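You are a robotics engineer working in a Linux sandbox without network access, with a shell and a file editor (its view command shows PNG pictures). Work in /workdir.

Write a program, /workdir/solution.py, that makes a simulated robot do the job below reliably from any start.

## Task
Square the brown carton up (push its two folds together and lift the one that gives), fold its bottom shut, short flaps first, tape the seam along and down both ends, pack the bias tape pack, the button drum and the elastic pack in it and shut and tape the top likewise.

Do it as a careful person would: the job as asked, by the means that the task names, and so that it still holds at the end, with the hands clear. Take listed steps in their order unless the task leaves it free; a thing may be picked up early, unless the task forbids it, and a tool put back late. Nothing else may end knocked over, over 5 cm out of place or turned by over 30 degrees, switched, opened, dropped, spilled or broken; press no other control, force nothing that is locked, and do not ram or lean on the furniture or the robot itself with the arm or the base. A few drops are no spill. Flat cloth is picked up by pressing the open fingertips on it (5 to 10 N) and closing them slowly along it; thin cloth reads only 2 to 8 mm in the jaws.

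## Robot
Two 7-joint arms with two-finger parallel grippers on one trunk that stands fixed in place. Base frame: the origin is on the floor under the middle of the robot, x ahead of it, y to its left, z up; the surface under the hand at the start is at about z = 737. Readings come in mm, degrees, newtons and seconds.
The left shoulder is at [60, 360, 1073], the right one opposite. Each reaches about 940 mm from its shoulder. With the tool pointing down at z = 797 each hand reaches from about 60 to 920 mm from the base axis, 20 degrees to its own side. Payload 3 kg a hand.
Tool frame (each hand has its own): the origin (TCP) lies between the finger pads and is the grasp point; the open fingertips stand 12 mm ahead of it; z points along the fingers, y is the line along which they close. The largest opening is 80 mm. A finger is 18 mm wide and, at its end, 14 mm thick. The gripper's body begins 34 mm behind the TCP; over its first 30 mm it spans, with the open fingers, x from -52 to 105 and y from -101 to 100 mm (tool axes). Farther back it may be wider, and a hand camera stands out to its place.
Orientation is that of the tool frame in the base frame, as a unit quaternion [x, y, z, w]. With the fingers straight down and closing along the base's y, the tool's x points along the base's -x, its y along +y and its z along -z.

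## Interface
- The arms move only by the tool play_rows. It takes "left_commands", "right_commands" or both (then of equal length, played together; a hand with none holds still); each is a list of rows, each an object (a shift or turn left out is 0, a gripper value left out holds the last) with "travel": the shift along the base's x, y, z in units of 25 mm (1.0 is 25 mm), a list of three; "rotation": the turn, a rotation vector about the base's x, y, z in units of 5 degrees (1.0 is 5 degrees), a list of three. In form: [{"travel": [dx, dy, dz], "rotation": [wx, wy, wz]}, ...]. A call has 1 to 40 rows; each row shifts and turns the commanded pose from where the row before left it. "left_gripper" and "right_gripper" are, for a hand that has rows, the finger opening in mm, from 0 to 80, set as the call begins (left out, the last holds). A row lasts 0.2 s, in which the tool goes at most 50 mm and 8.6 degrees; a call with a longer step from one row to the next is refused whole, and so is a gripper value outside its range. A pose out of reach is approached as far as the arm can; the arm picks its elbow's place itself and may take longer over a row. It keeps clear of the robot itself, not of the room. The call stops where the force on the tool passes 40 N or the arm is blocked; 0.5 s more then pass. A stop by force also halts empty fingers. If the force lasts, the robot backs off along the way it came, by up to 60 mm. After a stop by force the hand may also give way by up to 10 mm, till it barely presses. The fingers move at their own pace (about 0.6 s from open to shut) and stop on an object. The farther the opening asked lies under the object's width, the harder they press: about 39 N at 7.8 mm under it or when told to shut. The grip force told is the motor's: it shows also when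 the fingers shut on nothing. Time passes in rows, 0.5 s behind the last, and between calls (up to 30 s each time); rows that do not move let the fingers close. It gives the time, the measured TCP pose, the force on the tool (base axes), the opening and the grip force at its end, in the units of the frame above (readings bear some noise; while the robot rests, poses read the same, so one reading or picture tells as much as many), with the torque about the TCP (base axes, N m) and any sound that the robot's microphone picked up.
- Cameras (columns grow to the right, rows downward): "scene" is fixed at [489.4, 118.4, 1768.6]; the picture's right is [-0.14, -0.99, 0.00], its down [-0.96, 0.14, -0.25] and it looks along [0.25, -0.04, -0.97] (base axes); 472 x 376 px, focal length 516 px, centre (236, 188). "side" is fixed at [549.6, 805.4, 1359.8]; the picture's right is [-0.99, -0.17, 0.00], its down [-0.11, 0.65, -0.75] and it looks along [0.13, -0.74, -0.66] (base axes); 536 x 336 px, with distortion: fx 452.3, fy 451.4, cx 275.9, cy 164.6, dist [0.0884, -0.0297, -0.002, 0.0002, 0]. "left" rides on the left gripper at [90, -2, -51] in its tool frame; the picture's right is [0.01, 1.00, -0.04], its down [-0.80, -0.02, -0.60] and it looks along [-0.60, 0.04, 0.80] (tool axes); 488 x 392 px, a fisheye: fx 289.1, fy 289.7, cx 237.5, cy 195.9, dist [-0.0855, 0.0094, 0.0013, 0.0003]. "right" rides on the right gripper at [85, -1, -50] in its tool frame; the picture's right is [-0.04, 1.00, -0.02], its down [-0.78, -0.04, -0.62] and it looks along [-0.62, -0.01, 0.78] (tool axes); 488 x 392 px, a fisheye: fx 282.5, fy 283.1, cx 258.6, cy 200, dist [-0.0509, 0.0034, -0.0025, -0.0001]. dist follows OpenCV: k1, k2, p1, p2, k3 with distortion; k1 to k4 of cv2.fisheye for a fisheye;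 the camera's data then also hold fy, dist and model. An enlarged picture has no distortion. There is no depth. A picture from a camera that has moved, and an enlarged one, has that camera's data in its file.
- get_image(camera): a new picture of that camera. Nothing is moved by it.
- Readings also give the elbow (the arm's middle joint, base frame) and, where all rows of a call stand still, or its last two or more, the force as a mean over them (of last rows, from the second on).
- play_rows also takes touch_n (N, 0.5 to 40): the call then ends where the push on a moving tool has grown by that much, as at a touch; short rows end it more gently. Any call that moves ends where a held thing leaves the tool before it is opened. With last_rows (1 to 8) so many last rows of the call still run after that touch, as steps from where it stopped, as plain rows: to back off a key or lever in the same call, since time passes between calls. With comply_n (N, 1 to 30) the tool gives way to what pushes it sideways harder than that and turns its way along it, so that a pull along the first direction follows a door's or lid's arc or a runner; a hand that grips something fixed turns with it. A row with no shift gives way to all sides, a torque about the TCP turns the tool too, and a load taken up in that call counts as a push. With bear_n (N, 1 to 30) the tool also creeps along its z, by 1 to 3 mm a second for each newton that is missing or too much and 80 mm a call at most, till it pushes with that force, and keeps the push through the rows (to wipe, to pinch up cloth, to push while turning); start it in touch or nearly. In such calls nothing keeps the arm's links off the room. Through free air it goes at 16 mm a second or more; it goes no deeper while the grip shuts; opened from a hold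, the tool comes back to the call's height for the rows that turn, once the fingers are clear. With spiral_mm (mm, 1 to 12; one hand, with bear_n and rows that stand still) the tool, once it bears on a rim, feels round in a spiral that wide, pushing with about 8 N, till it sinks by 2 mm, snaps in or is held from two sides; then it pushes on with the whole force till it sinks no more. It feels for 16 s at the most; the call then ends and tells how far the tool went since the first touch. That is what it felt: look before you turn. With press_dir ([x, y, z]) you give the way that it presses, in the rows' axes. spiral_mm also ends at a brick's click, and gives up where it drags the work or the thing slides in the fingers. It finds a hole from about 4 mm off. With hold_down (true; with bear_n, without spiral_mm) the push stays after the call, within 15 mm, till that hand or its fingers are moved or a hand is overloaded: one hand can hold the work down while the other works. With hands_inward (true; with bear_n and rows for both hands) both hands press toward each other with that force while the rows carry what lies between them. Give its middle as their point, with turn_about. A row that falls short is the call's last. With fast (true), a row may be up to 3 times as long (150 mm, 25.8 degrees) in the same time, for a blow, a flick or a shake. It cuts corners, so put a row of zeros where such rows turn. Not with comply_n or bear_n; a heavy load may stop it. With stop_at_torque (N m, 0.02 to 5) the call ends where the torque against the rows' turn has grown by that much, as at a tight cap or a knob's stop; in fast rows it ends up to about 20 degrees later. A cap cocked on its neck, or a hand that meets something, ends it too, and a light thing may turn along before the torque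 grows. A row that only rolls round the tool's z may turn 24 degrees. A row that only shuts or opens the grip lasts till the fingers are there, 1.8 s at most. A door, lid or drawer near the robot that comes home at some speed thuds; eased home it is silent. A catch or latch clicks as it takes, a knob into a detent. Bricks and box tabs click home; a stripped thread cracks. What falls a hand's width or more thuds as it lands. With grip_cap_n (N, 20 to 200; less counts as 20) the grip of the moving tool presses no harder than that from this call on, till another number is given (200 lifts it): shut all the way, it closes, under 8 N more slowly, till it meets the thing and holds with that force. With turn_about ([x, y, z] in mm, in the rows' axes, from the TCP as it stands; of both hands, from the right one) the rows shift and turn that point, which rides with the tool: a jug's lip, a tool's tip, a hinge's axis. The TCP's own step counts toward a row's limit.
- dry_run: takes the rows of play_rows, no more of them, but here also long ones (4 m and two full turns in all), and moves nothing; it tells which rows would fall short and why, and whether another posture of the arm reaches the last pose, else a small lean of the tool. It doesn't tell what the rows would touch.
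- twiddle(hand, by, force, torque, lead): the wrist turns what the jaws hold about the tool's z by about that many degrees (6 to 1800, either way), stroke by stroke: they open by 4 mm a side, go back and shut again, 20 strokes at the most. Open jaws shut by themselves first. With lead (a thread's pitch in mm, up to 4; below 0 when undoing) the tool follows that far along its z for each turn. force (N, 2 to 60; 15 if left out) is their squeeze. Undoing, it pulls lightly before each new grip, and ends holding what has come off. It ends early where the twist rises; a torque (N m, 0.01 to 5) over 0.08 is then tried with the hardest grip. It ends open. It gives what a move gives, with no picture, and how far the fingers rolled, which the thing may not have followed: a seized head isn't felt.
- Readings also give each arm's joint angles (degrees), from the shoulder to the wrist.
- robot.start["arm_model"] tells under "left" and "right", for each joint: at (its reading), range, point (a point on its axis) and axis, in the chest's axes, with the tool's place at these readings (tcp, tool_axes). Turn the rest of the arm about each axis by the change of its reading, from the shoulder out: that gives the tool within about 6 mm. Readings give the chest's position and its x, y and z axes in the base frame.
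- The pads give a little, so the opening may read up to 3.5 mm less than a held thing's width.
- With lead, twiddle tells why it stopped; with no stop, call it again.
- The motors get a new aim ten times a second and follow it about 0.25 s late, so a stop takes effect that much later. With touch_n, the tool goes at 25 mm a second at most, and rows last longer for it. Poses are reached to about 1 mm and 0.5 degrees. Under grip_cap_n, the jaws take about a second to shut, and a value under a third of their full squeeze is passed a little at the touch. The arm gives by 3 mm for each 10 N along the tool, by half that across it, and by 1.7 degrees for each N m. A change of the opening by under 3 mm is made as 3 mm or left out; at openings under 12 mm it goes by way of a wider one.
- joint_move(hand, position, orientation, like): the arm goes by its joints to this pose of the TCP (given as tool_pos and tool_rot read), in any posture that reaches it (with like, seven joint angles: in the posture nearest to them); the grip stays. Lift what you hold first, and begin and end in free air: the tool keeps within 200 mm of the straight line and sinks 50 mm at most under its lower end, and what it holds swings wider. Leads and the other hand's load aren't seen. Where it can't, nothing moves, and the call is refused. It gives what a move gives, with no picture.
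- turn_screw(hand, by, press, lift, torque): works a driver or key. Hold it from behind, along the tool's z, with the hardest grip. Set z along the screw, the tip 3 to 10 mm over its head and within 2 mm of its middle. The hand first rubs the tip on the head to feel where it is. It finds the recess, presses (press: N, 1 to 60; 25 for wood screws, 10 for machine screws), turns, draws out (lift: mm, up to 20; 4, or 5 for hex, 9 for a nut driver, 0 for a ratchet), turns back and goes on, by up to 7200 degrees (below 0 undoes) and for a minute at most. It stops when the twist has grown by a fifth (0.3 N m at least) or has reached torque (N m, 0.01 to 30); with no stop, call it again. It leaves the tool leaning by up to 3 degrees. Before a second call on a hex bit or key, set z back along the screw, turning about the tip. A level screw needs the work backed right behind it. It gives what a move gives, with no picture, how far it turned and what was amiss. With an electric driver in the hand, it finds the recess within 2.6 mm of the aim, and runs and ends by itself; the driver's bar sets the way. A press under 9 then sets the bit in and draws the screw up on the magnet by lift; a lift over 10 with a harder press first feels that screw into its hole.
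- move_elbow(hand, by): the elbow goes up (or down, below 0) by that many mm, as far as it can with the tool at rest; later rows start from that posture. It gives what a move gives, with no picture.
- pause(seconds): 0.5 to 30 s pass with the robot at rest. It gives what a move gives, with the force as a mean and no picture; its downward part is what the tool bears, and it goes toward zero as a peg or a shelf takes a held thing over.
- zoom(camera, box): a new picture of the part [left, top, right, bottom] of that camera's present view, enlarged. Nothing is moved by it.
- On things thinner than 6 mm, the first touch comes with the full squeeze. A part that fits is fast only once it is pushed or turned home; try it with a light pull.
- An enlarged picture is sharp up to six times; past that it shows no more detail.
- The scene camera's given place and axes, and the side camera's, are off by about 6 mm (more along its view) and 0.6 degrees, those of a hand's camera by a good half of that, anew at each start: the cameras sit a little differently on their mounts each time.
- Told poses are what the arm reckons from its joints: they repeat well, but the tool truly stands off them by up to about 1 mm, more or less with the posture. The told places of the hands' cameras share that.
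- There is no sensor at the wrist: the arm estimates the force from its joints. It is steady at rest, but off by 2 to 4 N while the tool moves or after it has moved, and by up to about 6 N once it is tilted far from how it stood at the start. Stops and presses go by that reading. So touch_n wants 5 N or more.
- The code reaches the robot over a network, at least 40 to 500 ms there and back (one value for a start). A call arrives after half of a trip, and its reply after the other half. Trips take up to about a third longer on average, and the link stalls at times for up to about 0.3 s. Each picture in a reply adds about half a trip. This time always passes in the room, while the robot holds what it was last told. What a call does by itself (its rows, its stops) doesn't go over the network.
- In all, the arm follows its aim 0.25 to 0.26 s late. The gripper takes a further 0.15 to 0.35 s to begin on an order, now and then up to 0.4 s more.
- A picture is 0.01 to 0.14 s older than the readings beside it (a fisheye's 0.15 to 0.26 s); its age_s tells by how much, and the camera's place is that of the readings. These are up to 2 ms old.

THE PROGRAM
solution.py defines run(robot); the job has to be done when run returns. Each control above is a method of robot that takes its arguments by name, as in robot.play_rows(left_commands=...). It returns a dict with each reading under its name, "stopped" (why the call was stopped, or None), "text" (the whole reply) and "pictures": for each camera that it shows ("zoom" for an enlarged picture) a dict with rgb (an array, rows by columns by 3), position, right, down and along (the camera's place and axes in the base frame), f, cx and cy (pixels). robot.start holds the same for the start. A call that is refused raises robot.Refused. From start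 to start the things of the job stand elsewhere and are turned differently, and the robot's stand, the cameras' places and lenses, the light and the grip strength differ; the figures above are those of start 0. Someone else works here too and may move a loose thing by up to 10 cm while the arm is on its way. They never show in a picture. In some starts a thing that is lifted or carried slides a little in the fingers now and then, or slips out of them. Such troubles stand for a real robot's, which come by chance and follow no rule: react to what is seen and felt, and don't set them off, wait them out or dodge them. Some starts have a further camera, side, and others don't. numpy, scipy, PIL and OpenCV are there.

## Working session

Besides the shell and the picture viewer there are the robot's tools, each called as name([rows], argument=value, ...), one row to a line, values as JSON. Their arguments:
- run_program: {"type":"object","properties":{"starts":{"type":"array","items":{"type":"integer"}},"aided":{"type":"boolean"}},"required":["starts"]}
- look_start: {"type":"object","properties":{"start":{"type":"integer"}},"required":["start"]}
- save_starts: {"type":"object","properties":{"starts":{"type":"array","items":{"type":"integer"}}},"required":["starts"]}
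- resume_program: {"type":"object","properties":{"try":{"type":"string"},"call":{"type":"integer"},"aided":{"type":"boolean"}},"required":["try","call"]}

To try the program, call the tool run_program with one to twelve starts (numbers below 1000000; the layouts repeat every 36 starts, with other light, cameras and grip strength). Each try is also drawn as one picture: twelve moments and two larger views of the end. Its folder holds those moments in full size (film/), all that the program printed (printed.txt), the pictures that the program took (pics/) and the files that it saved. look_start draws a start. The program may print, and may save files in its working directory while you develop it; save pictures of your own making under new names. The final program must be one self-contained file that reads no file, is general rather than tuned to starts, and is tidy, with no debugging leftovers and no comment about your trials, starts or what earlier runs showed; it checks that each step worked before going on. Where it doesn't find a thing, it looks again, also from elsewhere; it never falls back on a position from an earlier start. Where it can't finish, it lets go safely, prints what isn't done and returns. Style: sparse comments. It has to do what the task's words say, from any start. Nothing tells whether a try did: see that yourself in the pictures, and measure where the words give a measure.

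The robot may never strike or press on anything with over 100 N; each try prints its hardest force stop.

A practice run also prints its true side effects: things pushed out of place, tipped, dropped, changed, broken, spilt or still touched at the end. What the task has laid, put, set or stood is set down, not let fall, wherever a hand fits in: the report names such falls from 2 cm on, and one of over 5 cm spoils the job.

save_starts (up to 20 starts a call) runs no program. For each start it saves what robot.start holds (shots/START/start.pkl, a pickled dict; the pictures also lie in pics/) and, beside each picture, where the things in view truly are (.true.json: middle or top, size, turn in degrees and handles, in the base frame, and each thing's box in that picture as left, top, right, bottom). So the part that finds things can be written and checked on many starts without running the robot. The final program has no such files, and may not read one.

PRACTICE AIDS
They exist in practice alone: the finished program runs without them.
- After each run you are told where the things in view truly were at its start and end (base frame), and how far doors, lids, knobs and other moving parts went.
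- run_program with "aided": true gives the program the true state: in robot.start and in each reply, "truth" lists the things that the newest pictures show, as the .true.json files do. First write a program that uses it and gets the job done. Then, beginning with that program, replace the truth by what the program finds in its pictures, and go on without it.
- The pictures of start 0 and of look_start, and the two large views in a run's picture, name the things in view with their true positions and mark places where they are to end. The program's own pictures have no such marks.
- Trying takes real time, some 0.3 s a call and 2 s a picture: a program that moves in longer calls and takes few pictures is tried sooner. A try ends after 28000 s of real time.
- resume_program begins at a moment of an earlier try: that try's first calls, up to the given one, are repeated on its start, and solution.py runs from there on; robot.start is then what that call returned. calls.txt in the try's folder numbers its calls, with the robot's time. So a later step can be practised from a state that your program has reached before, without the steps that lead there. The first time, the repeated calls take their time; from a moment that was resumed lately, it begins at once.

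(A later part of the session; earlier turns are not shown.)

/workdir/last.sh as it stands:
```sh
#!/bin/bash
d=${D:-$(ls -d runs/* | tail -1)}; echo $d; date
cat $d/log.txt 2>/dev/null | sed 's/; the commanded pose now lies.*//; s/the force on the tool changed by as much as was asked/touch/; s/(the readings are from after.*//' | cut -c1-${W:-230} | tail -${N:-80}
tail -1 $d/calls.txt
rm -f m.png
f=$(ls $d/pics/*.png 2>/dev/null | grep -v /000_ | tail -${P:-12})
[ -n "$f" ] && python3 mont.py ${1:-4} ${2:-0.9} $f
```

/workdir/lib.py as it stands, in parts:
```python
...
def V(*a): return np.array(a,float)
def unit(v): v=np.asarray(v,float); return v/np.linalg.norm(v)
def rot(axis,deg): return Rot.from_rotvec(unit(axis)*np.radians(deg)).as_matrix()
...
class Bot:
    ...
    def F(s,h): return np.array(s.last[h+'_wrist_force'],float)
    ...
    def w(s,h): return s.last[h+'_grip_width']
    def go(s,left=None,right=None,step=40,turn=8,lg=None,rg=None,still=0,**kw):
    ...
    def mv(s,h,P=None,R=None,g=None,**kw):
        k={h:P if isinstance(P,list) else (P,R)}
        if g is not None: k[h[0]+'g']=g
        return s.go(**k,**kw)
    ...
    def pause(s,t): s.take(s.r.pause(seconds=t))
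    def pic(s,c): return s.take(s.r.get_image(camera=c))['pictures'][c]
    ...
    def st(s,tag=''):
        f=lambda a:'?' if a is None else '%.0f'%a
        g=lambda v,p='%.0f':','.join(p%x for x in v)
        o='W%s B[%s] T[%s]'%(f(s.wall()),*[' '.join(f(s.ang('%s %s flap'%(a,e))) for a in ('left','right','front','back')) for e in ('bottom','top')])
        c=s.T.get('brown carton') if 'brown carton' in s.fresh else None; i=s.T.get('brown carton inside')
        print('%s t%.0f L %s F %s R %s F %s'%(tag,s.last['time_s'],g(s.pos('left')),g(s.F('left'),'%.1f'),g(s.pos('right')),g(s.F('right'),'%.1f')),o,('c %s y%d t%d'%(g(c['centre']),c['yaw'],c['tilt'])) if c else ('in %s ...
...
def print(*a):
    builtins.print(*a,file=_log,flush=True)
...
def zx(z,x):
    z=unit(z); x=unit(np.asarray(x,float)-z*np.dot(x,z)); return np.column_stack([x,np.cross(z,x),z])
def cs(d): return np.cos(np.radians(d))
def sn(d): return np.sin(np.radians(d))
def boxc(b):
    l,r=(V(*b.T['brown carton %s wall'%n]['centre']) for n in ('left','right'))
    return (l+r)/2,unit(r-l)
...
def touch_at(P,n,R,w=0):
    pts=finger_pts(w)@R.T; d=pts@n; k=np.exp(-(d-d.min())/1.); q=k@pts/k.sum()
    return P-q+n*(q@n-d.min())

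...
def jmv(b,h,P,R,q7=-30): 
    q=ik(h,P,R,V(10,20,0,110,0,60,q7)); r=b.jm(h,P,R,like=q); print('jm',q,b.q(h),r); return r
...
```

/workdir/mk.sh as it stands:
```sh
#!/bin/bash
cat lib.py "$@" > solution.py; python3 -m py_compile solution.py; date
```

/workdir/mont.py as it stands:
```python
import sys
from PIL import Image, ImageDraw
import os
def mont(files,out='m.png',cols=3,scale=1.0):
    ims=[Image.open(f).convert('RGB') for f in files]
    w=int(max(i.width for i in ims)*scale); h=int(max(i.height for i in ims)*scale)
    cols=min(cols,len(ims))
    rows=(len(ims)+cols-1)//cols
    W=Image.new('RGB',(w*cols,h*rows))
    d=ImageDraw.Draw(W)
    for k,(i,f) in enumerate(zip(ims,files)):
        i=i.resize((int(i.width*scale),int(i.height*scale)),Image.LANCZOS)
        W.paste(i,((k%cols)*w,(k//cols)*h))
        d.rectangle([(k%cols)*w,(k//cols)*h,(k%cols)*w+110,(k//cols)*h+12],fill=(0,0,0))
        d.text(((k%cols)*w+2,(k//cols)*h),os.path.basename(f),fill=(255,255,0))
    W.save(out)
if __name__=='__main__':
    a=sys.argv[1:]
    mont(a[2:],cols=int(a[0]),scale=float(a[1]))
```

View /workdir/m.png

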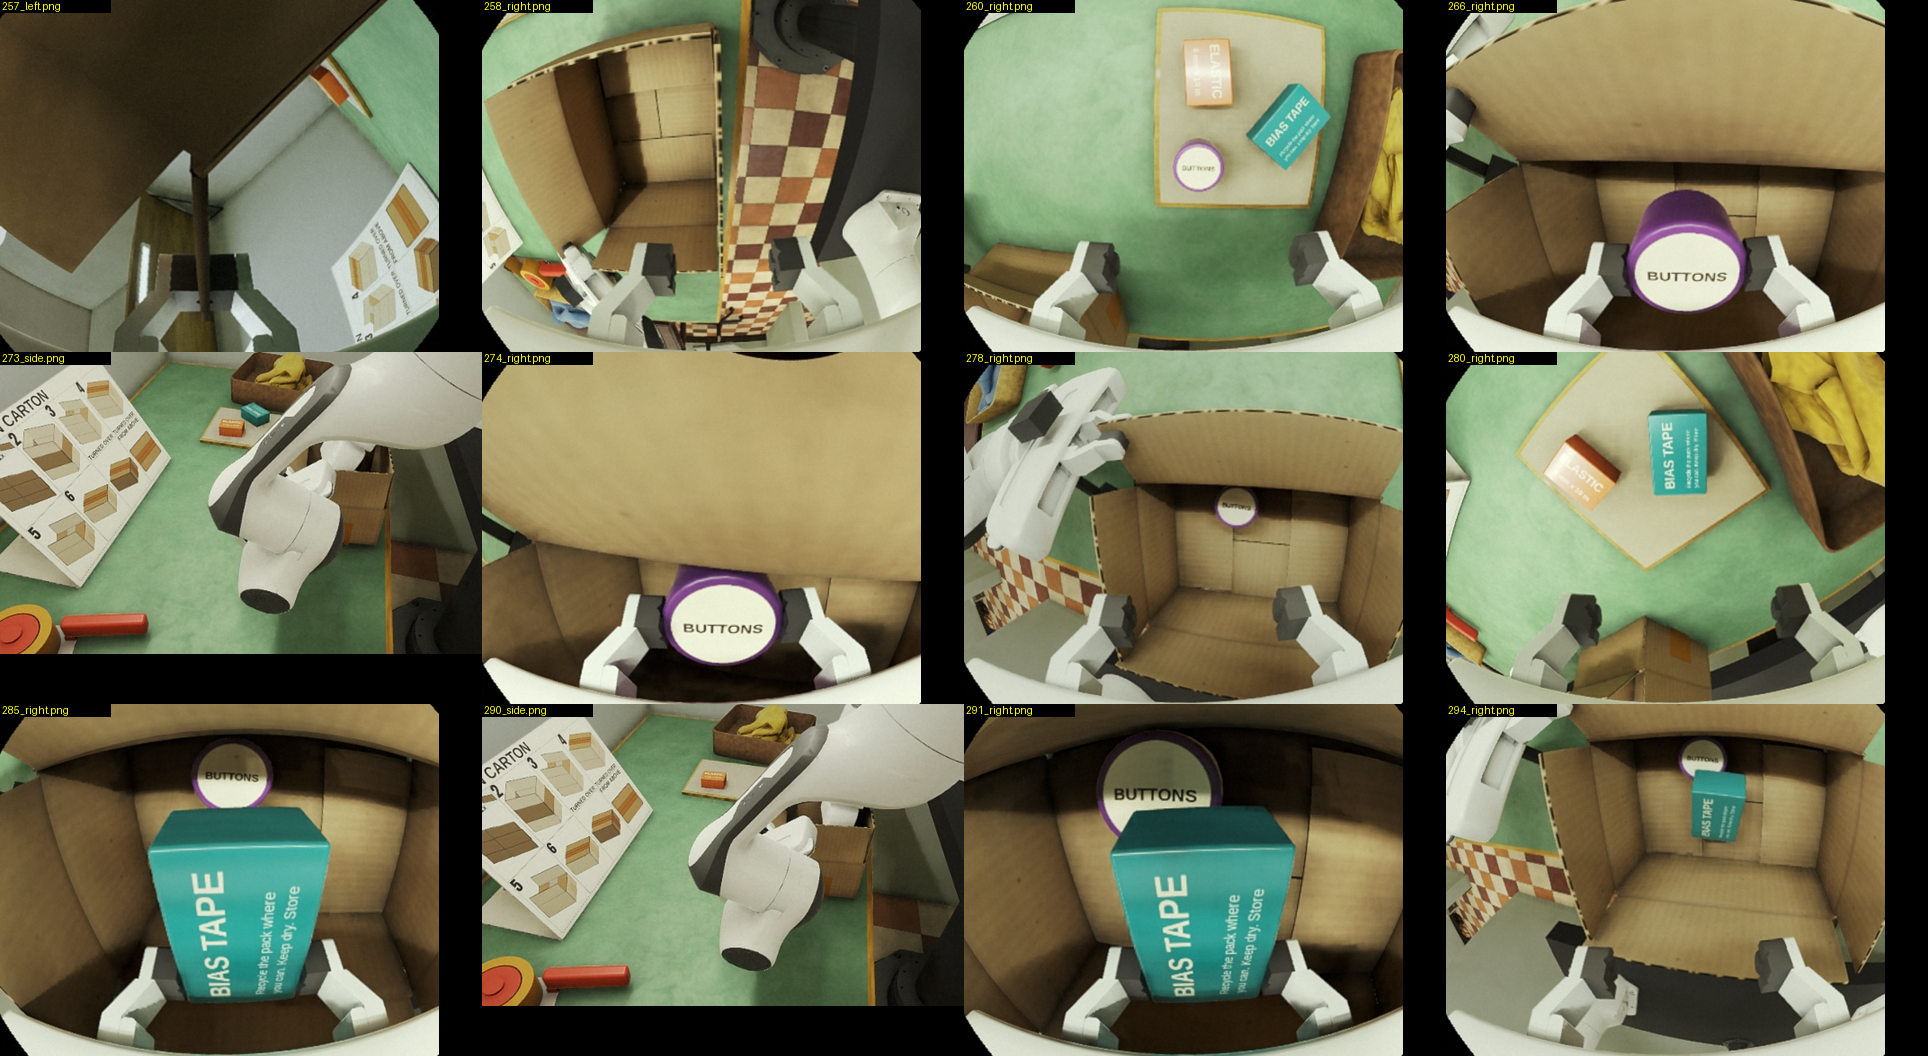

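```bash
cd /workdir && ls runs/031_start0/film; ls runs/031_start0/pics | head -30 | tr '\n' ' '; head -8 runs/031_start0/q.txt; grep -n "" runs/030_start0/q.txt | sed -n 12,20p; diff <(head -177 runs/031_start0/calls.txt) <(head -177 runs/030_start0/calls.txt) | head
```

```text
00_231s.png
01_249s.png
02_264s.png
03_264s.png
04_273s.png
05_278s.png
06_294s.png
07_310s.png
08_327s.png
09_347s.png
10_366s.png
11_373s.png
226_scene.json 226_scene.png 230_scene.json 230_scene.png 234_scene.json 234_scene.png 242_side.json 242_side.png 243_left.json 243_left.png 257_left.json 257_left.png 258_right.json 258_right.png 260_right.json 260_right.png 266_right.json 266_right.png 273_side.json 273_side.png 274_right.json 274_right.png 278_right.json 278_right.png 280_right.json 280_right.png 285_right.json 285_right.png 290_side.json 290_side.png 264.1 [546. 214. 851.] [   0.   18.    6.  136.   84.   45. -145.] [592.  -9. 851.] [  18.   34.    7.  110.   68.   49. -131.]
264.9 [545. 214. 848.] [   0.   18.    6.  136.   84.   46. -146.] [591. -10. 848.] [  18.   34.    7.  110.   68.   49. -132.]
266.5 [550. 194. 848.] [   2.   19.    8.  135.   85.   44. -145.] [589.  11. 849.] [  19.   35.    8.  109.   69.   47. -130.]
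273.3 [549. 193. 844.] [ -7.  25.   9. 134.  93.  62.  23.] [590.  11. 844.] [ 12.  41.  10. 106.  80.  62.  37.]
275.0 [551. 193. 828.] [ -6.  27.   9. 133.  93.  58.  22.] [588.  10. 827.] [ 14.  42.  10. 106.  79.  59.  37.]
276.4 [545. 218. 829.] [ -7.  26.   7. 134.  90.  60.  22.] [592. -14. 829.] [ 12.  41.   9. 107.  78.  61.  37.]
277.9 [529. 293. 966.] [-11.   2.   2. 142.  72.  65.  41.] [607. -87. 965.] [  8.  22.   5. 113.  67.  68.  49.]
283.7 [530. 293. 965.] [-11.   2.   2. 141.  72.  65.  41.] [660.  42. 997.] [  32.   35.    3.   78.   -2.   66. -157.]
12:254.2 [778. 472. 770.] [-6. 55. -3. 79.  3. 46.  1.] [608.  55. 952.] [ 10.  30.  25. 103.  32.  42. -94.]
13:255.6 [778. 472. 920.] [-6. 41. -4. 81.  3. 58.  1.] [608.  56. 951.] [ 10.  30.  25. 103.  32.  42. -94.]
14:259.7 [529. 293. 967.] [  -7.   -1.    1.  142.   66.   57. -132.] [608.  55. 952.] [ 10.  30.  25. 103.  32.  42. -94.]
15:261.2 [530. 292. 967.] [  -7.   -1.    1.  142.   66.   57. -131.] [607. -88. 968.] [  14.   20.    2.  114.   60.   61. -124.]
16:263.0 [546. 213. 851.] [  -1.   18.    8.  136.   84.   45. -145.] [592.  -8. 851.] [  18.   34.    7.  110.   68.   49. -131.]
17:264.7 [551. 194. 851.] [   0.   19.    9.  135.   85.   43. -144.] [590.  11. 852.] [  19.   35.    8.  109.   68.   48. -130.]
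18:268.5 [552. 191. 932.] [-14.  22.  10. 136.  96.  84. -68.] [589.  14. 931.] [  3.  39.  16. 107.  88.  79. -55.]
19:272.6 [551. 194. 839.] [ -4.  22.  10. 134.  88.  49.  30.] [590.  11. 840.] [ 18.  38.   8. 108.  74.  52.  44.]
20:275.3 [552. 194. 809.] [ -1.  26.  10. 132.  88.  42.  29.] [590.  11. 810.] [ 20.  40.   7. 106.  72.  47.  45.]
165,166c165,166
< 165 240.8 s play_rows
< 166 242.0 s play_rows
---
> 165 240.7 s play_rows
> 166 241.9 s play_rows
170,177c170,177
< 170 255.0 s play_rows
< 171 256.4 s play_rows
< 172 256.4 s get_image
```

```bash
cd /workdir && python3 mont.py 3 1.0 runs/031_start0/film/0[1-4]*.png runs/031_start0/pics/226_scene.png runs/031_start0/pics/230_scene.png
```

```text
(no output)
```

View /workdir/m.png

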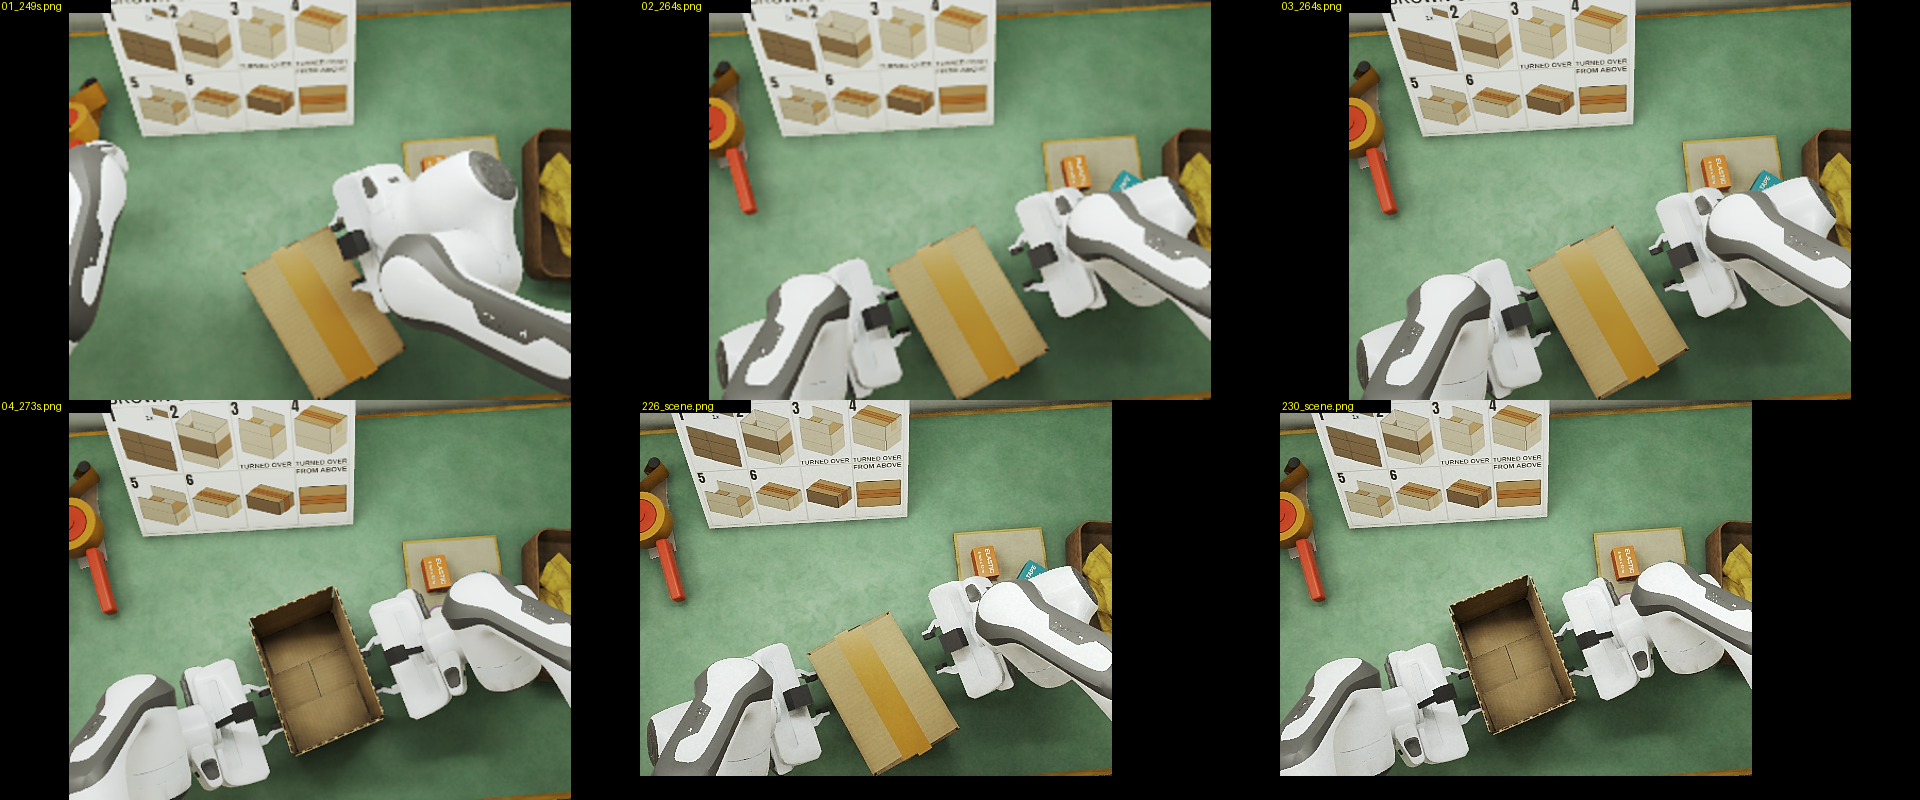

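```bash
cd /workdir && cat > exp/e24.py <<'E'
def run(robot):
    b=Bot(robot); c=V(568.5,102.5,910); u=unit(V(98,20.1,0)); v=np.cross(Z,u); c=c-u*36
    def B(a,bb,w): return c+u*a+v*bb+Z*w
    def two(h,gap,roll,pitch,du=0):
        out=[]
        for s in (1,-1):
            x=-Z*cs(roll)-u*sn(roll); R=rot(u,s*pitch)@zx(-s*v,x)
            out.append((touch_at(B(du,s*(79+gap),h-173),s*v,R,50),R))
        return out
    def go2(*ps,**k): return b.go(left=[p[0] for p in ps],right=[p[1] for p in ps],**k)
    go2(two(110,20,0,40)); go2(two(110,-6,0,40),step=6); b.st('press')
    for p in ((140,-6,0,40),(170,-6,0,40),(170,-6,0,20),(195,-6,0,0),(195,-6,90,0),(195,-6,180,0),(150,-6,180,0),(150,-6,180,20)):
        go2(two(*p),step=20); b.st(p)
    h=150-(b.T['brown carton']['centre'][2]-789); print(h)
    go2(two(h+10,-6,180,20),step=20); b.st('10')
    go2(two(h-1,-6,180,20),step=4,touch_n=8); b.st('down')
    go2(two(h,25,180,20),step=8); b.st('rel')
    go2(two(230,100,180,20)); b.pic('scene'); b.st('away')
    cc,uu=boxc(b); c=V(*cc[:2],836.5); u=-unit(uu*V(1,1,0)); v=np.cross(Z,u); print(c,u*100)
    jmv(b,'right',B(45,-77,160),zx(-Z,u),q7=-140)
    b.mv('right',B(45,-77,115),g=40); b.mv('right',B(45,-77,66),step=15); b.mv('right',g=0,still=4); b.st('grip'); print(b.w('right'))
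    RB=zx(-Z*cs(10)-v*sn(10),v)
    def out(a,r=62,off=0):
        d=Z*cs(a)+v*sn(a); n=-v*cs(a)+Z*sn(a); return touch_at(B(20,77,4)+d*r+n*(2+off),n,RB),RB
    jmv(b,'left',B(20,90,160),RB,q7=-70)
    b.mv('left',[out(0,110,10),out(0,62,10)],g=60); b.st('in'); b.pic('scene')
    for a in (20,45,70,90,110,130):
        b.mv('left',*out(a,58),step=8); b.st(a)
    b.pic('right'); b.pic('side')
    b.mv('left',[out(110),out(90),out(70),out(60,100)],step=12); b.st('rel'); b.pause(5); b.st('5s')
    jmv(b,'left',V(547,380,1000),zx(-Y,Z),q7=40)
    c0=c; c1=V(470,110,836.5); path=[]; u0=u; da=-90-np.degrees(np.arctan2(u[1],u[0]))
    for t in np.linspace(0,1,8)[1:]:
        c=c0+(c1-c0)*t; u=rot(Z,da*t)@u0; v=np.cross(Z,u); path.append((B(45,-77,66),zx(-Z,u)))
    b.mv('right',path,turn=6); b.pic('side'); b.pic('left'); b.st('yawed')
    b.mv('right',g=40,still=4); b.mv('right',B(45,-77,160)); b.st('up'); b.pic('right')
    for t in b.T.values():
        if 'wall' in t['name']: print({k:v for k,v in t.items() if k in('name','centre','now')})
E
./mk.sh exp/e24.py
```

```text
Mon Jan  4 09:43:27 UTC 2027
```

resume_program(try="030_start0", call=177, aided=true)

```text
start 0: the program ran to its end; ended at 327 s after 39 calls; force stops 0; side effects: none; picture: runs/032_start0/film.png
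truly, at the start (base frame, mm): brown carton middle [676.0, 270.0, 739.0], turned -92.0 degrees; bias tape pack middle [707.0, -217.0, 765.0], turned -46.0 degrees; brown carton inside top [631.0, 272.0, 816.0], turned -92.0 degrees; button drum middle [677.0, -121.0, 766.0], turned -99.0 degrees; elastic pack middle [766.0, -140.0, 764.0], turned 176.0 degrees; brown carton left bottom flap middle [592.0, 309.0, 745.0], turned to 0.0 degrees (shut 90.0, open 0.0); brown carton front bottom flap middle [587.0, 274.0, 739.0], turned to 0.0 degrees (shut 90.0, open 0.0); brown carton left wall middle [677.0, 305.0, 745.0], turned to 2.0 degrees (shut 90.0, open 0.0); brown carton back bottom flap middle [581.0, 124.0, 748.0], turned to 0.0 degrees (shut 90.0, open 0.0); brown carton right bottom flap middle [583.0, 89.0, 741.0], turned to -0.0 degrees (shut 90.0, open 0.0); brown carton back wall middle [669.0, 120.0, 748.0], turned to 178.0 degrees (shut 90.0, open 0.0); brown carton left top flap middle [762.0, 301.0, 745.0], turned to 0.0 degrees (shut 90.0, open 0.0); brown carton front top flap middle [765.0, 266.0, 739.0], turned to 0.0 degrees (shut 90.0, open 0.0); order board middle [725.0, -175.0, 743.0], turned -99.0 degrees; brown carton right wall middle [668.0, 85.0, 741.0], turned to 2.0 degrees (shut 90.0, open 0.0); small yellow t-shirt middle [645.0, -415.0, 790.0], its own corners (two of the hem, then the upper outer ends) [[634.0, -493.0, 760.0], [640.0, -421.0, 760.0], [752.0, -387.0, 760.0], [559.0, -453.0, 760.0]], the middle of its top edge [685.0, -337.0, 764.0], 20% lying open
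truly, at the end (base frame, mm): brown carton middle [394.0, 106.0, 789.0], turned 90.0 degrees; bias tape pack middle [712.0, -230.0, 765.0], turned -41.0 degrees; brown carton inside top [471.0, 106.0, 745.0], turned 90.0 degrees; button drum middle [674.0, -138.0, 766.0], turned -94.0 degrees; elastic pack middle [764.0, -150.0, 764.0], turned -179.0 degrees; brown carton front top flap middle [394.0, 106.0, 878.0], turned to -0.2 degrees (shut 90.0, open 0.0); brown carton left top flap middle [470.0, -3.0, 874.0], turned to 0.0 degrees (shut 90.0, open 0.0); brown carton right top flap middle [471.0, 221.0, 874.0], turned to 0.0 degrees (shut 90.0, open 0.0); brown carton left wall middle [470.0, -3.0, 789.0], turned to 87.4 degrees (shut 90.0, open 0.0); brown carton back top flap middle [583.0, 111.0, 855.0], turned to -66.5 degrees (shut 90.0, open 0.0); brown carton back wall middle [548.0, 112.0, 789.0], turned to 92.6 degrees (shut 90.0, open 0.0); brown carton front bottom flap middle [432.0, 106.0, 739.0], turned to 90.1 degrees (shut 90.0, open 0.0); brown carton left bottom flap middle [469.0, 35.0, 743.0], turned to 89.8 degrees (shut 90.0, open 0.0); brown carton right wall middle [472.0, 221.0, 789.0], turned to 87.4 degrees (shut 90.0, open 0.0); brown carton back bottom flap middle [509.0, 112.0, 739.0], turned to 90.1 degrees (shut 90.0, open 0.0); brown carton right bottom flap middle [473.0, 183.0, 743.0], turned to 89.8 degrees (shut 90.0, open 0.0)
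truly, parts that move: brown carton left bottom flap turns from 90 (shut) to 0 (open) degrees: 0 at the start, 0 to 90 on the way, 89.8 at the end; brown carton front bottom flap turns from 90 (shut) to 0 (open) degrees: 0 at the start, 0 to 90.3 on the way, 90.1 at the end; brown carton left wall turns from 90 (shut) to 0 (open) degrees: 2 at the start, 2 to 87.5 on the way, 87.4 at the end; brown carton back bottom flap turns from 90 (shut) to 0 (open) degrees: 0 at the start, 0 to 90.3 on the way, 90.1 at the end; brown carton right bottom flap turns from 90 (shut) to 0 (open) degrees: -0 at the start, -0 to 90 on the way, 89.8 at the end; brown carton back wall turns from 90 (shut) to 0 (open) degrees: 178 at the start, 92.6 to 178 on the way, 92.6 at the end; brown carton left top flap turns from 90 (shut) to 0 (open) degrees: 0 at the start, 0 to 0 on the way, 0 at the end; brown carton front top flap turns from 90 (shut) to 0 (open) degrees: 0 at the start, -1.8 to 5.6 on the way, -0.2 at the end
```

```bash
cd /workdir && P=8 ./last.sh 4 0.8
```

```text
runs/032_start0
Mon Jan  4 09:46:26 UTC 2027
press t266 L 515,186,848 F 0.7,10.5,3.7 R 554,3,848 F 6.4,-10.8,-3.5 W88 B[90 90 90 90] T[-0 0 0 0] c 537,17,864 y12 t90
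(140, -6, 0, 40) t267 L 515,186,878 F 0.4,10.4,1.4 R 554,3,878 F 6.0,-9.0,-3.8 W87 B[90 90 90 90] T[-0 0 0 0] c 536,17,864 y11 t90
(170, -6, 0, 40) t268 L 515,186,907 F 0.6,9.4,0.9 R 553,3,908 F 6.0,-10.3,-2.6 W87 B[90 90 90 90] T[-0 0 0 0] c 536,17,864 y11 t90
(170, -6, 0, 20) t270 L 515,186,902 F 2.4,10.1,4.0 R 554,4,903 F 6.8,-8.8,-3.3 W87 B[90 90 90 90] T[-0 0 0 0] c 536,17,864 y12 t90
(195, -6, 0, 0) t271 L 515,184,931 F 3.0,12.4,2.5 R 553,6,932 F 7.1,-11.0,-5.5 W87 B[90 90 90 90] T[-0 0 0 0] c 536,17,892 y11 t90
(195, -6, 90, 0) t274 L 515,184,931 F 3.1,11.0,1.0 R 553,6,930 F 7.0,-11.7,-4.8 W87 B[90 90 90 90] T[-0 0 0 0] c 512,11,945 y-65 t90
(195, -6, 180, 0) t277 L 516,184,932 F 3.8,12.0,1.5 R 552,6,931 F 4.3,-9.8,-4.2 W87 B[90 90 90 90] T[-0 0 0 0] c 563,23,971 y-168 t90
(150, -6, 180, 0) t278 L 516,184,888 F 3.9,10.4,1.7 R 552,6,887 F 5.1,-9.2,-2.4 W87 B[90 90 90 90] T[-0 0 0 0] c 564,23,926 y-168 t90
(150, -6, 180, 20) t279 L 515,182,883 F 4.3,3.8,4.0 R 552,9,883 F 5.3,-1.4,-3.5 W87 B[90 90 90 90] T[0 0 5 5] c 564,23,789 y-168 t90
150.0
10 t280 L 515,181,893 F 2.6,2.1,2.5 R 551,9,892 F 5.1,-0.5,-3.3 W87 B[90 90 90 90] T[0 0 5 5] c 564,23,789 y-168 t90
down t281 L 514,182,882 F 3.2,1.9,3.9 R 552,8,882 F 6.2,-1.2,-2.5 W87 B[90 90 90 90] T[0 0 6 5] c 564,23,789 y-168 t90
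rel t282 L 508,211,883 F 2.8,-1.5,4.0 R 557,-21,883 F 5.7,0.3,-3.6 W87 B[90 90 90 90] T[0 0 1 1] c 564,23,789 y-168 t90
away t284 L 493,285,963 F 2.5,-1.6,2.1 R 572,-95,962 F 4.0,1.5,-3.0 W87 B[? 90 90 90] T[0 0 1 1] c 564,23,789 y-168 t90
[544.5  97.5 836.5] [98.  20.1 -0. ]
jm [  35.7   25.     0.    95.     0.    60.  -155.9] [  32.4   25.     3.9   95.2   -2.1   59.8 -154.9] None
grip t294 L 494,285,963 F 3.1,0.8,3.3 R 604,31,903 F 1.8,-1.2,-0.8 W87 B[90 90 90 90] T[0 0 0 1] c 564,23,789 y-168 t90
3.3
jm [ 17.4  -2.1   0.  134.3  12.7  43.6 -69.9] [  2.4  -2.1  14.9 134.2  13.8  43.7 -70.9] None
in t299 L 553,161,918 F -1.4,8.2,8.7 R 605,28,903 F 2.9,-8.5,-1.8 W87 B[90 90 90 90] T[0 0 1 1] c 565,21,789 y-168 t89
20 t300 L 547,186,909 F 2.7,-7.0,3.5 R 603,34,904 F 1.2,1.9,1.4 W87 B[90 90 90 90] T[0 0 -2 -14] c 563,26,791 y-168 t91
45 t302 L 543,207,898 F 2.3,-6.8,6.6 R 603,34,904 F 0.3,1.4,1.4 W87 B[90 90 90 90] T[0 0 -2 -39] c 563,26,791 y-168 t91
70 t303 L 539,222,877 F 2.6,-3.4,7.2 R 603,33,904 F 1.0,2.1,0.3 W87 B[90 90 90 90] T[0 0 -2 -66] c 563,26,790 y-168 t90
90 t304 L 539,227,857 F 1.3,-4.1,7.8 R 603,33,904 F 0.8,2.2,-0.1 W87 B[90 90 90 90] T[0 0 -2 -88] c 563,26,790 y-169 t90
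110 t306 L 536,241,834 F 1.9,-2.5,7.3 R 603,32,903 F 1.3,1.2,-0.7 W87 B[90 90 90 90] T[0 0 -1 -109] c 563,25,790 y-168 t90
130 t307 L 538,233,816 F 0.1,1.0,9.2 R 603,32,903 F 1.5,0.6,-1.3 W87 B[90 90 90 90] T[0 0 -1 -129] c 563,24,790 y-168 t90
rel t310 L 532,254,905 F 2.9,0.5,2.4 R 604,31,903 F 2.2,-0.8,-2.1 W87 B[90 90 90 90] T[0 0 0 -67] c 564,23,789 y-168 t90
5s t316 L 532,255,905 F 2.8,0.3,2.5 R 604,31,903 F 2.0,-0.2,-2.4 W87 B[90 90 90 90] T[0 0 0 -67] c 564,23,790 y-168 t90
jm [-27.4  22.8  -0.  120.6  67.4 105.9  33.4] [-28.4  22.8   1.1 120.6  67.2 105.5  33.7] None
yawed t324 L 547,380,1000 F 3.7,-1.4,2.2 R 392,65,903 F 2.3,-1.0,-1.2 W87 B[90 90 90 90] T[0 0 -0 -66] c 393,106,790 y90 t90
up t327 L 547,380,1000 F 3.9,-2.4,0.2 R 393,65,997 F 1.0,-1.2,-1.9 W87 B[90 90 90 90] T[0 0 -0 -66] c 394,106,789 y90 t90
{'name': 'brown carton back wall', 'centre': [548.0, 112.0, 789.0], 'now': 92.6}
{'name': 'brown carton right wall', 'centre': [472.0, 221.0, 789.0], 'now': 87.4}
{'name': 'brown carton left wall', 'centre': [470.0, -3.0, 789.0], 'now': 87.4}
216 327.3 s get_image
```

View /workdir/m.png

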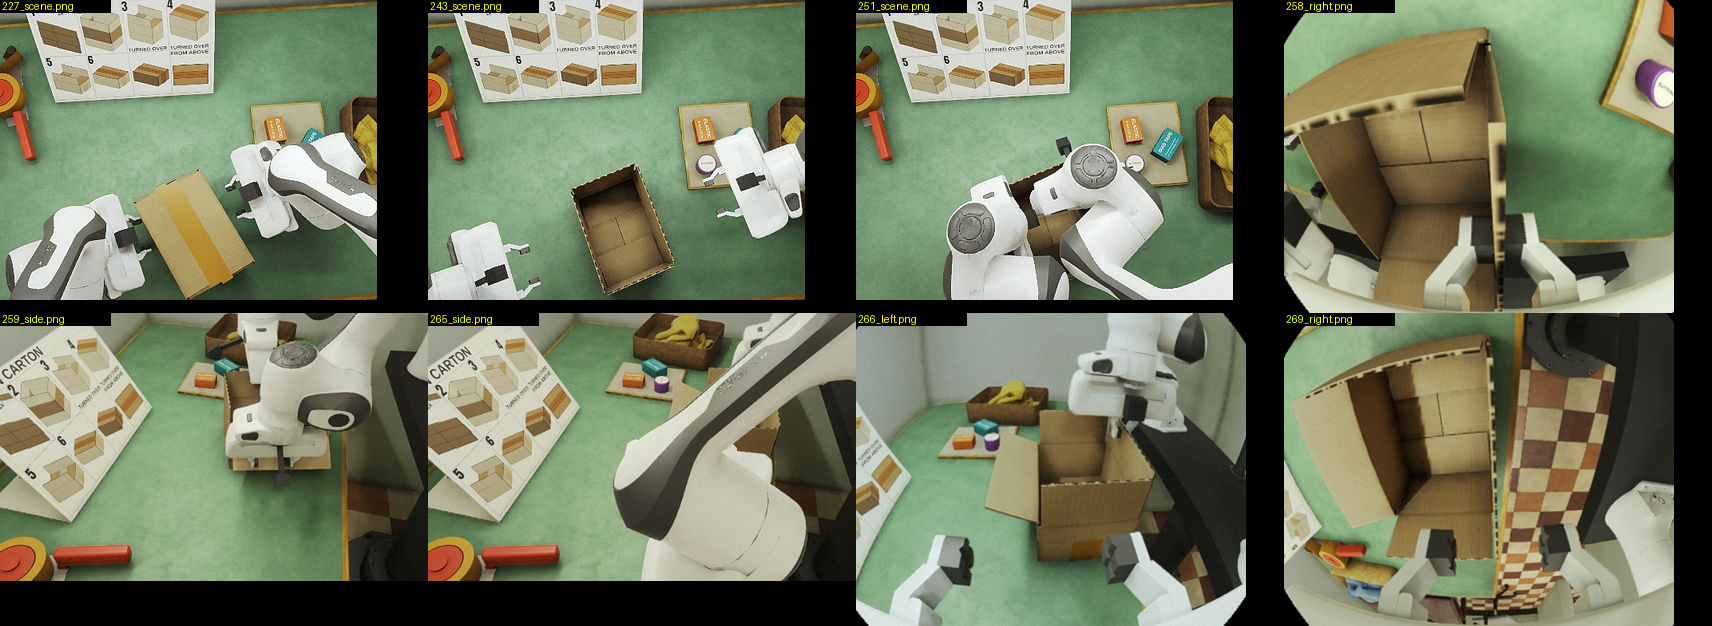

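```bash
cd /workdir && cat > exp/e25.py <<'E'
def run(robot):
    b=Bot(robot); c=V(471,109,836.5); u=-Y; v=X
    def B(a,bb,w): return c+u*a+v*bb+Z*w
    def RP(t,yaw=180): return rot(Z,yaw-180)@zx(-Z*cs(t)+X*sn(t),X)
    for name,P,yaw,t,off,vv,zz in (('bias tape pack',V(712,-230,781),139,0,-20,-12,42),('button drum',V(674,-138,783),180,7,0,30,42),('elastic pack',V(764,-150,779),181,0,-15,-12,68)):
        R=RP(t,yaw); P=P-rot(Z,yaw-180)@X*off
        b.mv('right',P+Z*200,R,g=76); b.pic('right'); b.mv('right',P-Z*1,step=25); b.mv('right',g=0,still=6,grip_cap_n=20); print(b.w('right'))
        b.mv('right',[(P+Z*200,R),(B(0,vv,130),RP(t))]); b.mv('right',B(0,vv,-20),step=15,still=2); b.st('in')
        for z in np.arange(72,zz-1,-5):
            b.mv('right',B(0,vv,z-99.5),step=6,still=2); b.st('z%d'%z)
            if b.F('right')[2]>5: break
        b.pic('left'); b.pic('right'); print(b.T[name])
        b.mv('right',g=b.w('right')+14,still=4); b.mv('right',B(0,vv,130),step=20); b.pic('right'); print(b.T[name]); b.st('out')
E
./mk.sh exp/e25.py
```

```text
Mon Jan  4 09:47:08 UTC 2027
```

resume_program(try="032_start0", call=216, aided=true)

```text
start 0: the program ran to its end; ended at 405 s after 46 calls; force stops 1, the hardest at 65 N; side effects: none; picture: runs/033_start0/film.png
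truly, at the start (base frame, mm): brown carton middle [676.0, 270.0, 739.0], turned -92.0 degrees; bias tape pack middle [707.0, -217.0, 765.0], turned -46.0 degrees; brown carton inside top [631.0, 272.0, 816.0], turned -92.0 degrees; button drum middle [677.0, -121.0, 766.0], turned -99.0 degrees; elastic pack middle [766.0, -140.0, 764.0], turned 176.0 degrees; brown carton left bottom flap middle [592.0, 309.0, 745.0], turned to 0.0 degrees (shut 90.0, open 0.0); brown carton front bottom flap middle [587.0, 274.0, 739.0], turned to 0.0 degrees (shut 90.0, open 0.0); brown carton left wall middle [677.0, 305.0, 745.0], turned to 2.0 degrees (shut 90.0, open 0.0); brown carton back bottom flap middle [581.0, 124.0, 748.0], turned to 0.0 degrees (shut 90.0, open 0.0); brown carton right bottom flap middle [583.0, 89.0, 741.0], turned to -0.0 degrees (shut 90.0, open 0.0); brown carton back wall middle [669.0, 120.0, 748.0], turned to 178.0 degrees (shut 90.0, open 0.0); brown carton left top flap middle [762.0, 301.0, 745.0], turned to 0.0 degrees (shut 90.0, open 0.0); brown carton front top flap middle [765.0, 266.0, 739.0], turned to 0.0 degrees (shut 90.0, open 0.0); order board middle [725.0, -175.0, 743.0], turned -99.0 degrees; brown carton right wall middle [668.0, 85.0, 741.0], turned to 2.0 degrees (shut 90.0, open 0.0); small yellow t-shirt middle [645.0, -415.0, 790.0], its own corners (two of the hem, then the upper outer ends) [[634.0, -493.0, 760.0], [640.0, -421.0, 760.0], [752.0, -387.0, 760.0], [559.0, -453.0, 760.0]], the middle of its top edge [685.0, -337.0, 764.0], 20% lying open
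truly, at the end (base frame, mm): brown carton middle [395.0, 106.0, 789.0], turned 90.0 degrees; bias tape pack middle [439.0, 109.0, 757.0], turned -1.0 degrees; brown carton inside top [472.0, 106.0, 745.0], turned 90.0 degrees; button drum middle [501.0, 110.0, 758.0], turned -97.0 degrees; elastic pack middle [444.0, 109.0, 788.0], turned 179.0 degrees; brown carton front top flap middle [395.0, 106.0, 878.0], turned to -0.2 degrees (shut 90.0, open 0.0); brown carton left top flap middle [471.0, -3.0, 874.0], turned to 0.0 degrees (shut 90.0, open 0.0); brown carton right top flap middle [472.0, 221.0, 874.0], turned to 0.0 degrees (shut 90.0, open 0.0); brown carton back top flap middle [583.0, 111.0, 855.0], turned to -66.7 degrees (shut 90.0, open 0.0); brown carton back wall middle [548.0, 112.0, 789.0], turned to 92.6 degrees (shut 90.0, open 0.0); brown carton left wall middle [471.0, -3.0, 789.0], turned to 87.4 degrees (shut 90.0, open 0.0); brown carton right wall middle [473.0, 221.0, 789.0], turned to 87.4 degrees (shut 90.0, open 0.0); brown carton front bottom flap middle [433.0, 106.0, 739.0], turned to 90.1 degrees (shut 90.0, open 0.0); brown carton back bottom flap middle [510.0, 112.0, 739.0], turned to 90.1 degrees (shut 90.0, open 0.0); brown carton left bottom flap middle [469.0, 35.0, 743.0], turned to 89.8 degrees (shut 90.0, open 0.0); brown carton right bottom flap middle [474.0, 183.0, 743.0], turned to 89.8 degrees (shut 90.0, open 0.0)
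truly, parts that move: brown carton left bottom flap turns from 90 (shut) to 0 (open) degrees: 0 at the start, 0 to 90 on the way, 89.8 at the end; brown carton front bottom flap turns from 90 (shut) to 0 (open) degrees: 0 at the start, 0 to 90.3 on the way, 90.1 at the end; brown carton left wall turns from 90 (shut) to 0 (open) degrees: 2 at the start, 2 to 87.5 on the way, 87.4 at the end; brown carton back bottom flap turns from 90 (shut) to 0 (open) degrees: 0 at the start, 0 to 90.3 on the way, 90.1 at the end; brown carton right bottom flap turns from 90 (shut) to 0 (open) degrees: -0 at the start, -0 to 90 on the way, 89.8 at the end; brown carton back wall turns from 90 (shut) to 0 (open) degrees: 178 at the start, 92.6 to 178 on the way, 92.6 at the end; brown carton left top flap turns from 90 (shut) to 0 (open) degrees: 0 at the start, 0 to 0 on the way, 0 at the end; brown carton front top flap turns from 90 (shut) to 0 (open) degrees: 0 at the start, -1.8 to 5.6 on the way, -0.2 at the end
```

```bash
cd /workdir && P=12 ./last.sh 4 0.8
```

```text
runs/033_start0
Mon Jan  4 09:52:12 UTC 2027
   >> stopped in row 9 (right hand): the force on the tool passed its limit at 65 N 
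46.5
in t344 L 547,380,1000 F 4.8,-2.2,1.3 R 460,108,817 F 1.2,-0.3,-1.2 W87 B[90 90 90 90] T[0 0 -0 -66] c 394,106,789 y90 t90
z72 t345 L 547,380,1000 F 4.7,-2.2,1.4 R 460,109,809 F 2.3,0.6,-0.7 W87 B[90 90 90 90] T[0 0 -0 -66] c 394,106,789 y90 t90
z67 t346 L 547,380,1000 F 4.7,-2.4,1.4 R 460,109,804 F 1.6,0.5,-1.0 W87 B[90 90 90 90] T[0 0 -0 -66] c 394,106,789 y90 t90
z62 t347 L 547,380,1000 F 4.6,-2.3,1.4 R 460,109,799 F 1.9,-0.3,-1.3 W87 B[90 90 90 90] T[0 0 -0 -66] c 394,106,789 y90 t90
z57 t348 L 547,380,1000 F 4.2,-2.5,1.3 R 460,108,795 F 1.4,1.3,0.9 W87 B[90 90 90 90] T[0 0 -0 -66] c 394,106,789 y90 t90
z52 t350 L 547,380,1000 F 4.2,-2.4,1.3 R 461,109,792 F 2.1,-0.2,5.1 W87 B[90 90 90 90] T[0 0 -0 -69] c 394,106,790 y90 t90
{'name': 'bias tape pack', 'centre': [442.0, 109.0, 774.0], 'size': [75.0, 48.0, 32.0], 'yaw': -1.0, 'tilt': 1, 'foot_top_z': [757.0, 791.0]}
{'name': 'bias tape pack', 'centre': [442.0, 109.0, 757.0], 'size': [75.0, 48.0, 32.0], 'yaw': -1.0, 'tilt': 0, 'foot_top_z': [741.0, 773.0]}
out t355 L 547,380,999 F 5.7,-1.0,2.0 R 460,108,966 F 2.1,-2.3,-1.7 W87 B[90 90 90 90] T[0 0 -0 -67] c 395,106,789 y90 t90
46.5
in t369 L 547,380,1000 F 5.0,-0.5,2.5 R 502,108,816 F 2.8,0.3,-2.1 W87 B[90 90 90 90] T[0 0 -0 -67] c 395,106,789 y90 t90
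z72 t371 L 547,380,1000 F 5.1,-0.6,2.5 R 502,108,808 F 1.6,0.0,-1.1 W87 B[90 90 90 90] T[0 0 -0 -67] c 395,106,789 y90 t90
z67 t372 L 547,380,1000 F 5.0,-0.5,2.5 R 503,109,805 F 0.6,-0.1,2.8 W87 B[90 90 90 90] T[0 0 -0 -67] c 395,106,789 y90 t90
z62 t373 L 547,380,1000 F 5.1,-0.6,2.5 R 502,109,798 F 0.8,-0.4,-0.2 W87 B[90 90 90 90] T[0 0 -0 -69] c 395,106,789 y90 t90
z57 t374 L 547,380,1000 F 5.0,-0.4,2.5 R 503,109,794 F 1.9,-0.1,2.2 W87 B[90 90 90 90] T[0 0 -0 -73] c 395,106,789 y90 t90
z52 t376 L 547,380,1000 F 5.1,-0.6,2.5 R 502,109,789 F 1.7,-0.5,0.4 W87 B[90 90 90 90] T[0 0 -0 -80] c 395,106,789 y90 t90
z47 t377 L 547,380,1000 F 5.1,-0.6,2.5 R 502,109,783 F 0.4,-1.1,0.5 W87 B[90 90 90 90] T[0 0 -0 -86] c 395,106,790 y90 t90
z42 t378 L 547,380,1000 F 5.1,-0.5,2.5 R 502,109,780 F 1.6,-1.8,1.0 W87 B[90 90 90 90] T[0 0 -0 -91] c 395,106,789 y90 t90
{'name': 'button drum', 'centre': [502.0, 109.0, 764.0], 'size': [48.0, 48.0, 34.0], 'yaw': -97.0, 'tilt': 3, 'foot_top_z': [746.0, 783.0]}
{'name': 'button drum', 'centre': [501.0, 110.0, 758.0], 'size': [48.0, 48.0, 34.0], 'yaw': -97.0, 'tilt': 0, 'foot_top_z': [741.0, 774.0]}
out t383 L 547,380,1000 F 4.9,0.7,1.7 R 502,109,967 F 1.7,-0.2,-2.6 W87 B[90 90 90 90] T[0 0 -0 -67] c 395,106,789 y90 t90
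41.4
in t399 L 547,380,1000 F 5.0,-1.0,1.5 R 460,109,817 F 1.8,0.0,-0.1 W87 B[90 90 90 90] T[0 0 -0 -67] c 395,106,789 y90 t90
z72 t400 L 547,380,1000 F 5.0,-1.1,2.1 R 460,108,809 F 1.6,-0.3,-0.6 W87 B[90 90 90 90] T[0 0 -0 -67] c 395,106,789 y90 t90
{'name': 'elastic pack', 'centre': [444.0, 109.0, 795.0], 'size': [64.0, 43.0, 30.0], 'yaw': 180.0, 'tilt': 0, 'foot_top_z': [780.0, 810.0]}
{'name': 'elastic pack', 'centre': [444.0, 109.0, 788.0], 'size': [64.0, 43.0, 30.0], 'yaw': 179.0, 'tilt': 0, 'foot_top_z': [773.0, 802.0]}
out t405 L 547,380,1000 F 4.1,-1.3,1.0 R 460,109,966 F 1.3,-0.7,-1.6 W87 B[90 90 90 90] T[0 0 -0 -67] c 395,106,789 y90 t90
262 404.7 s get_image
```

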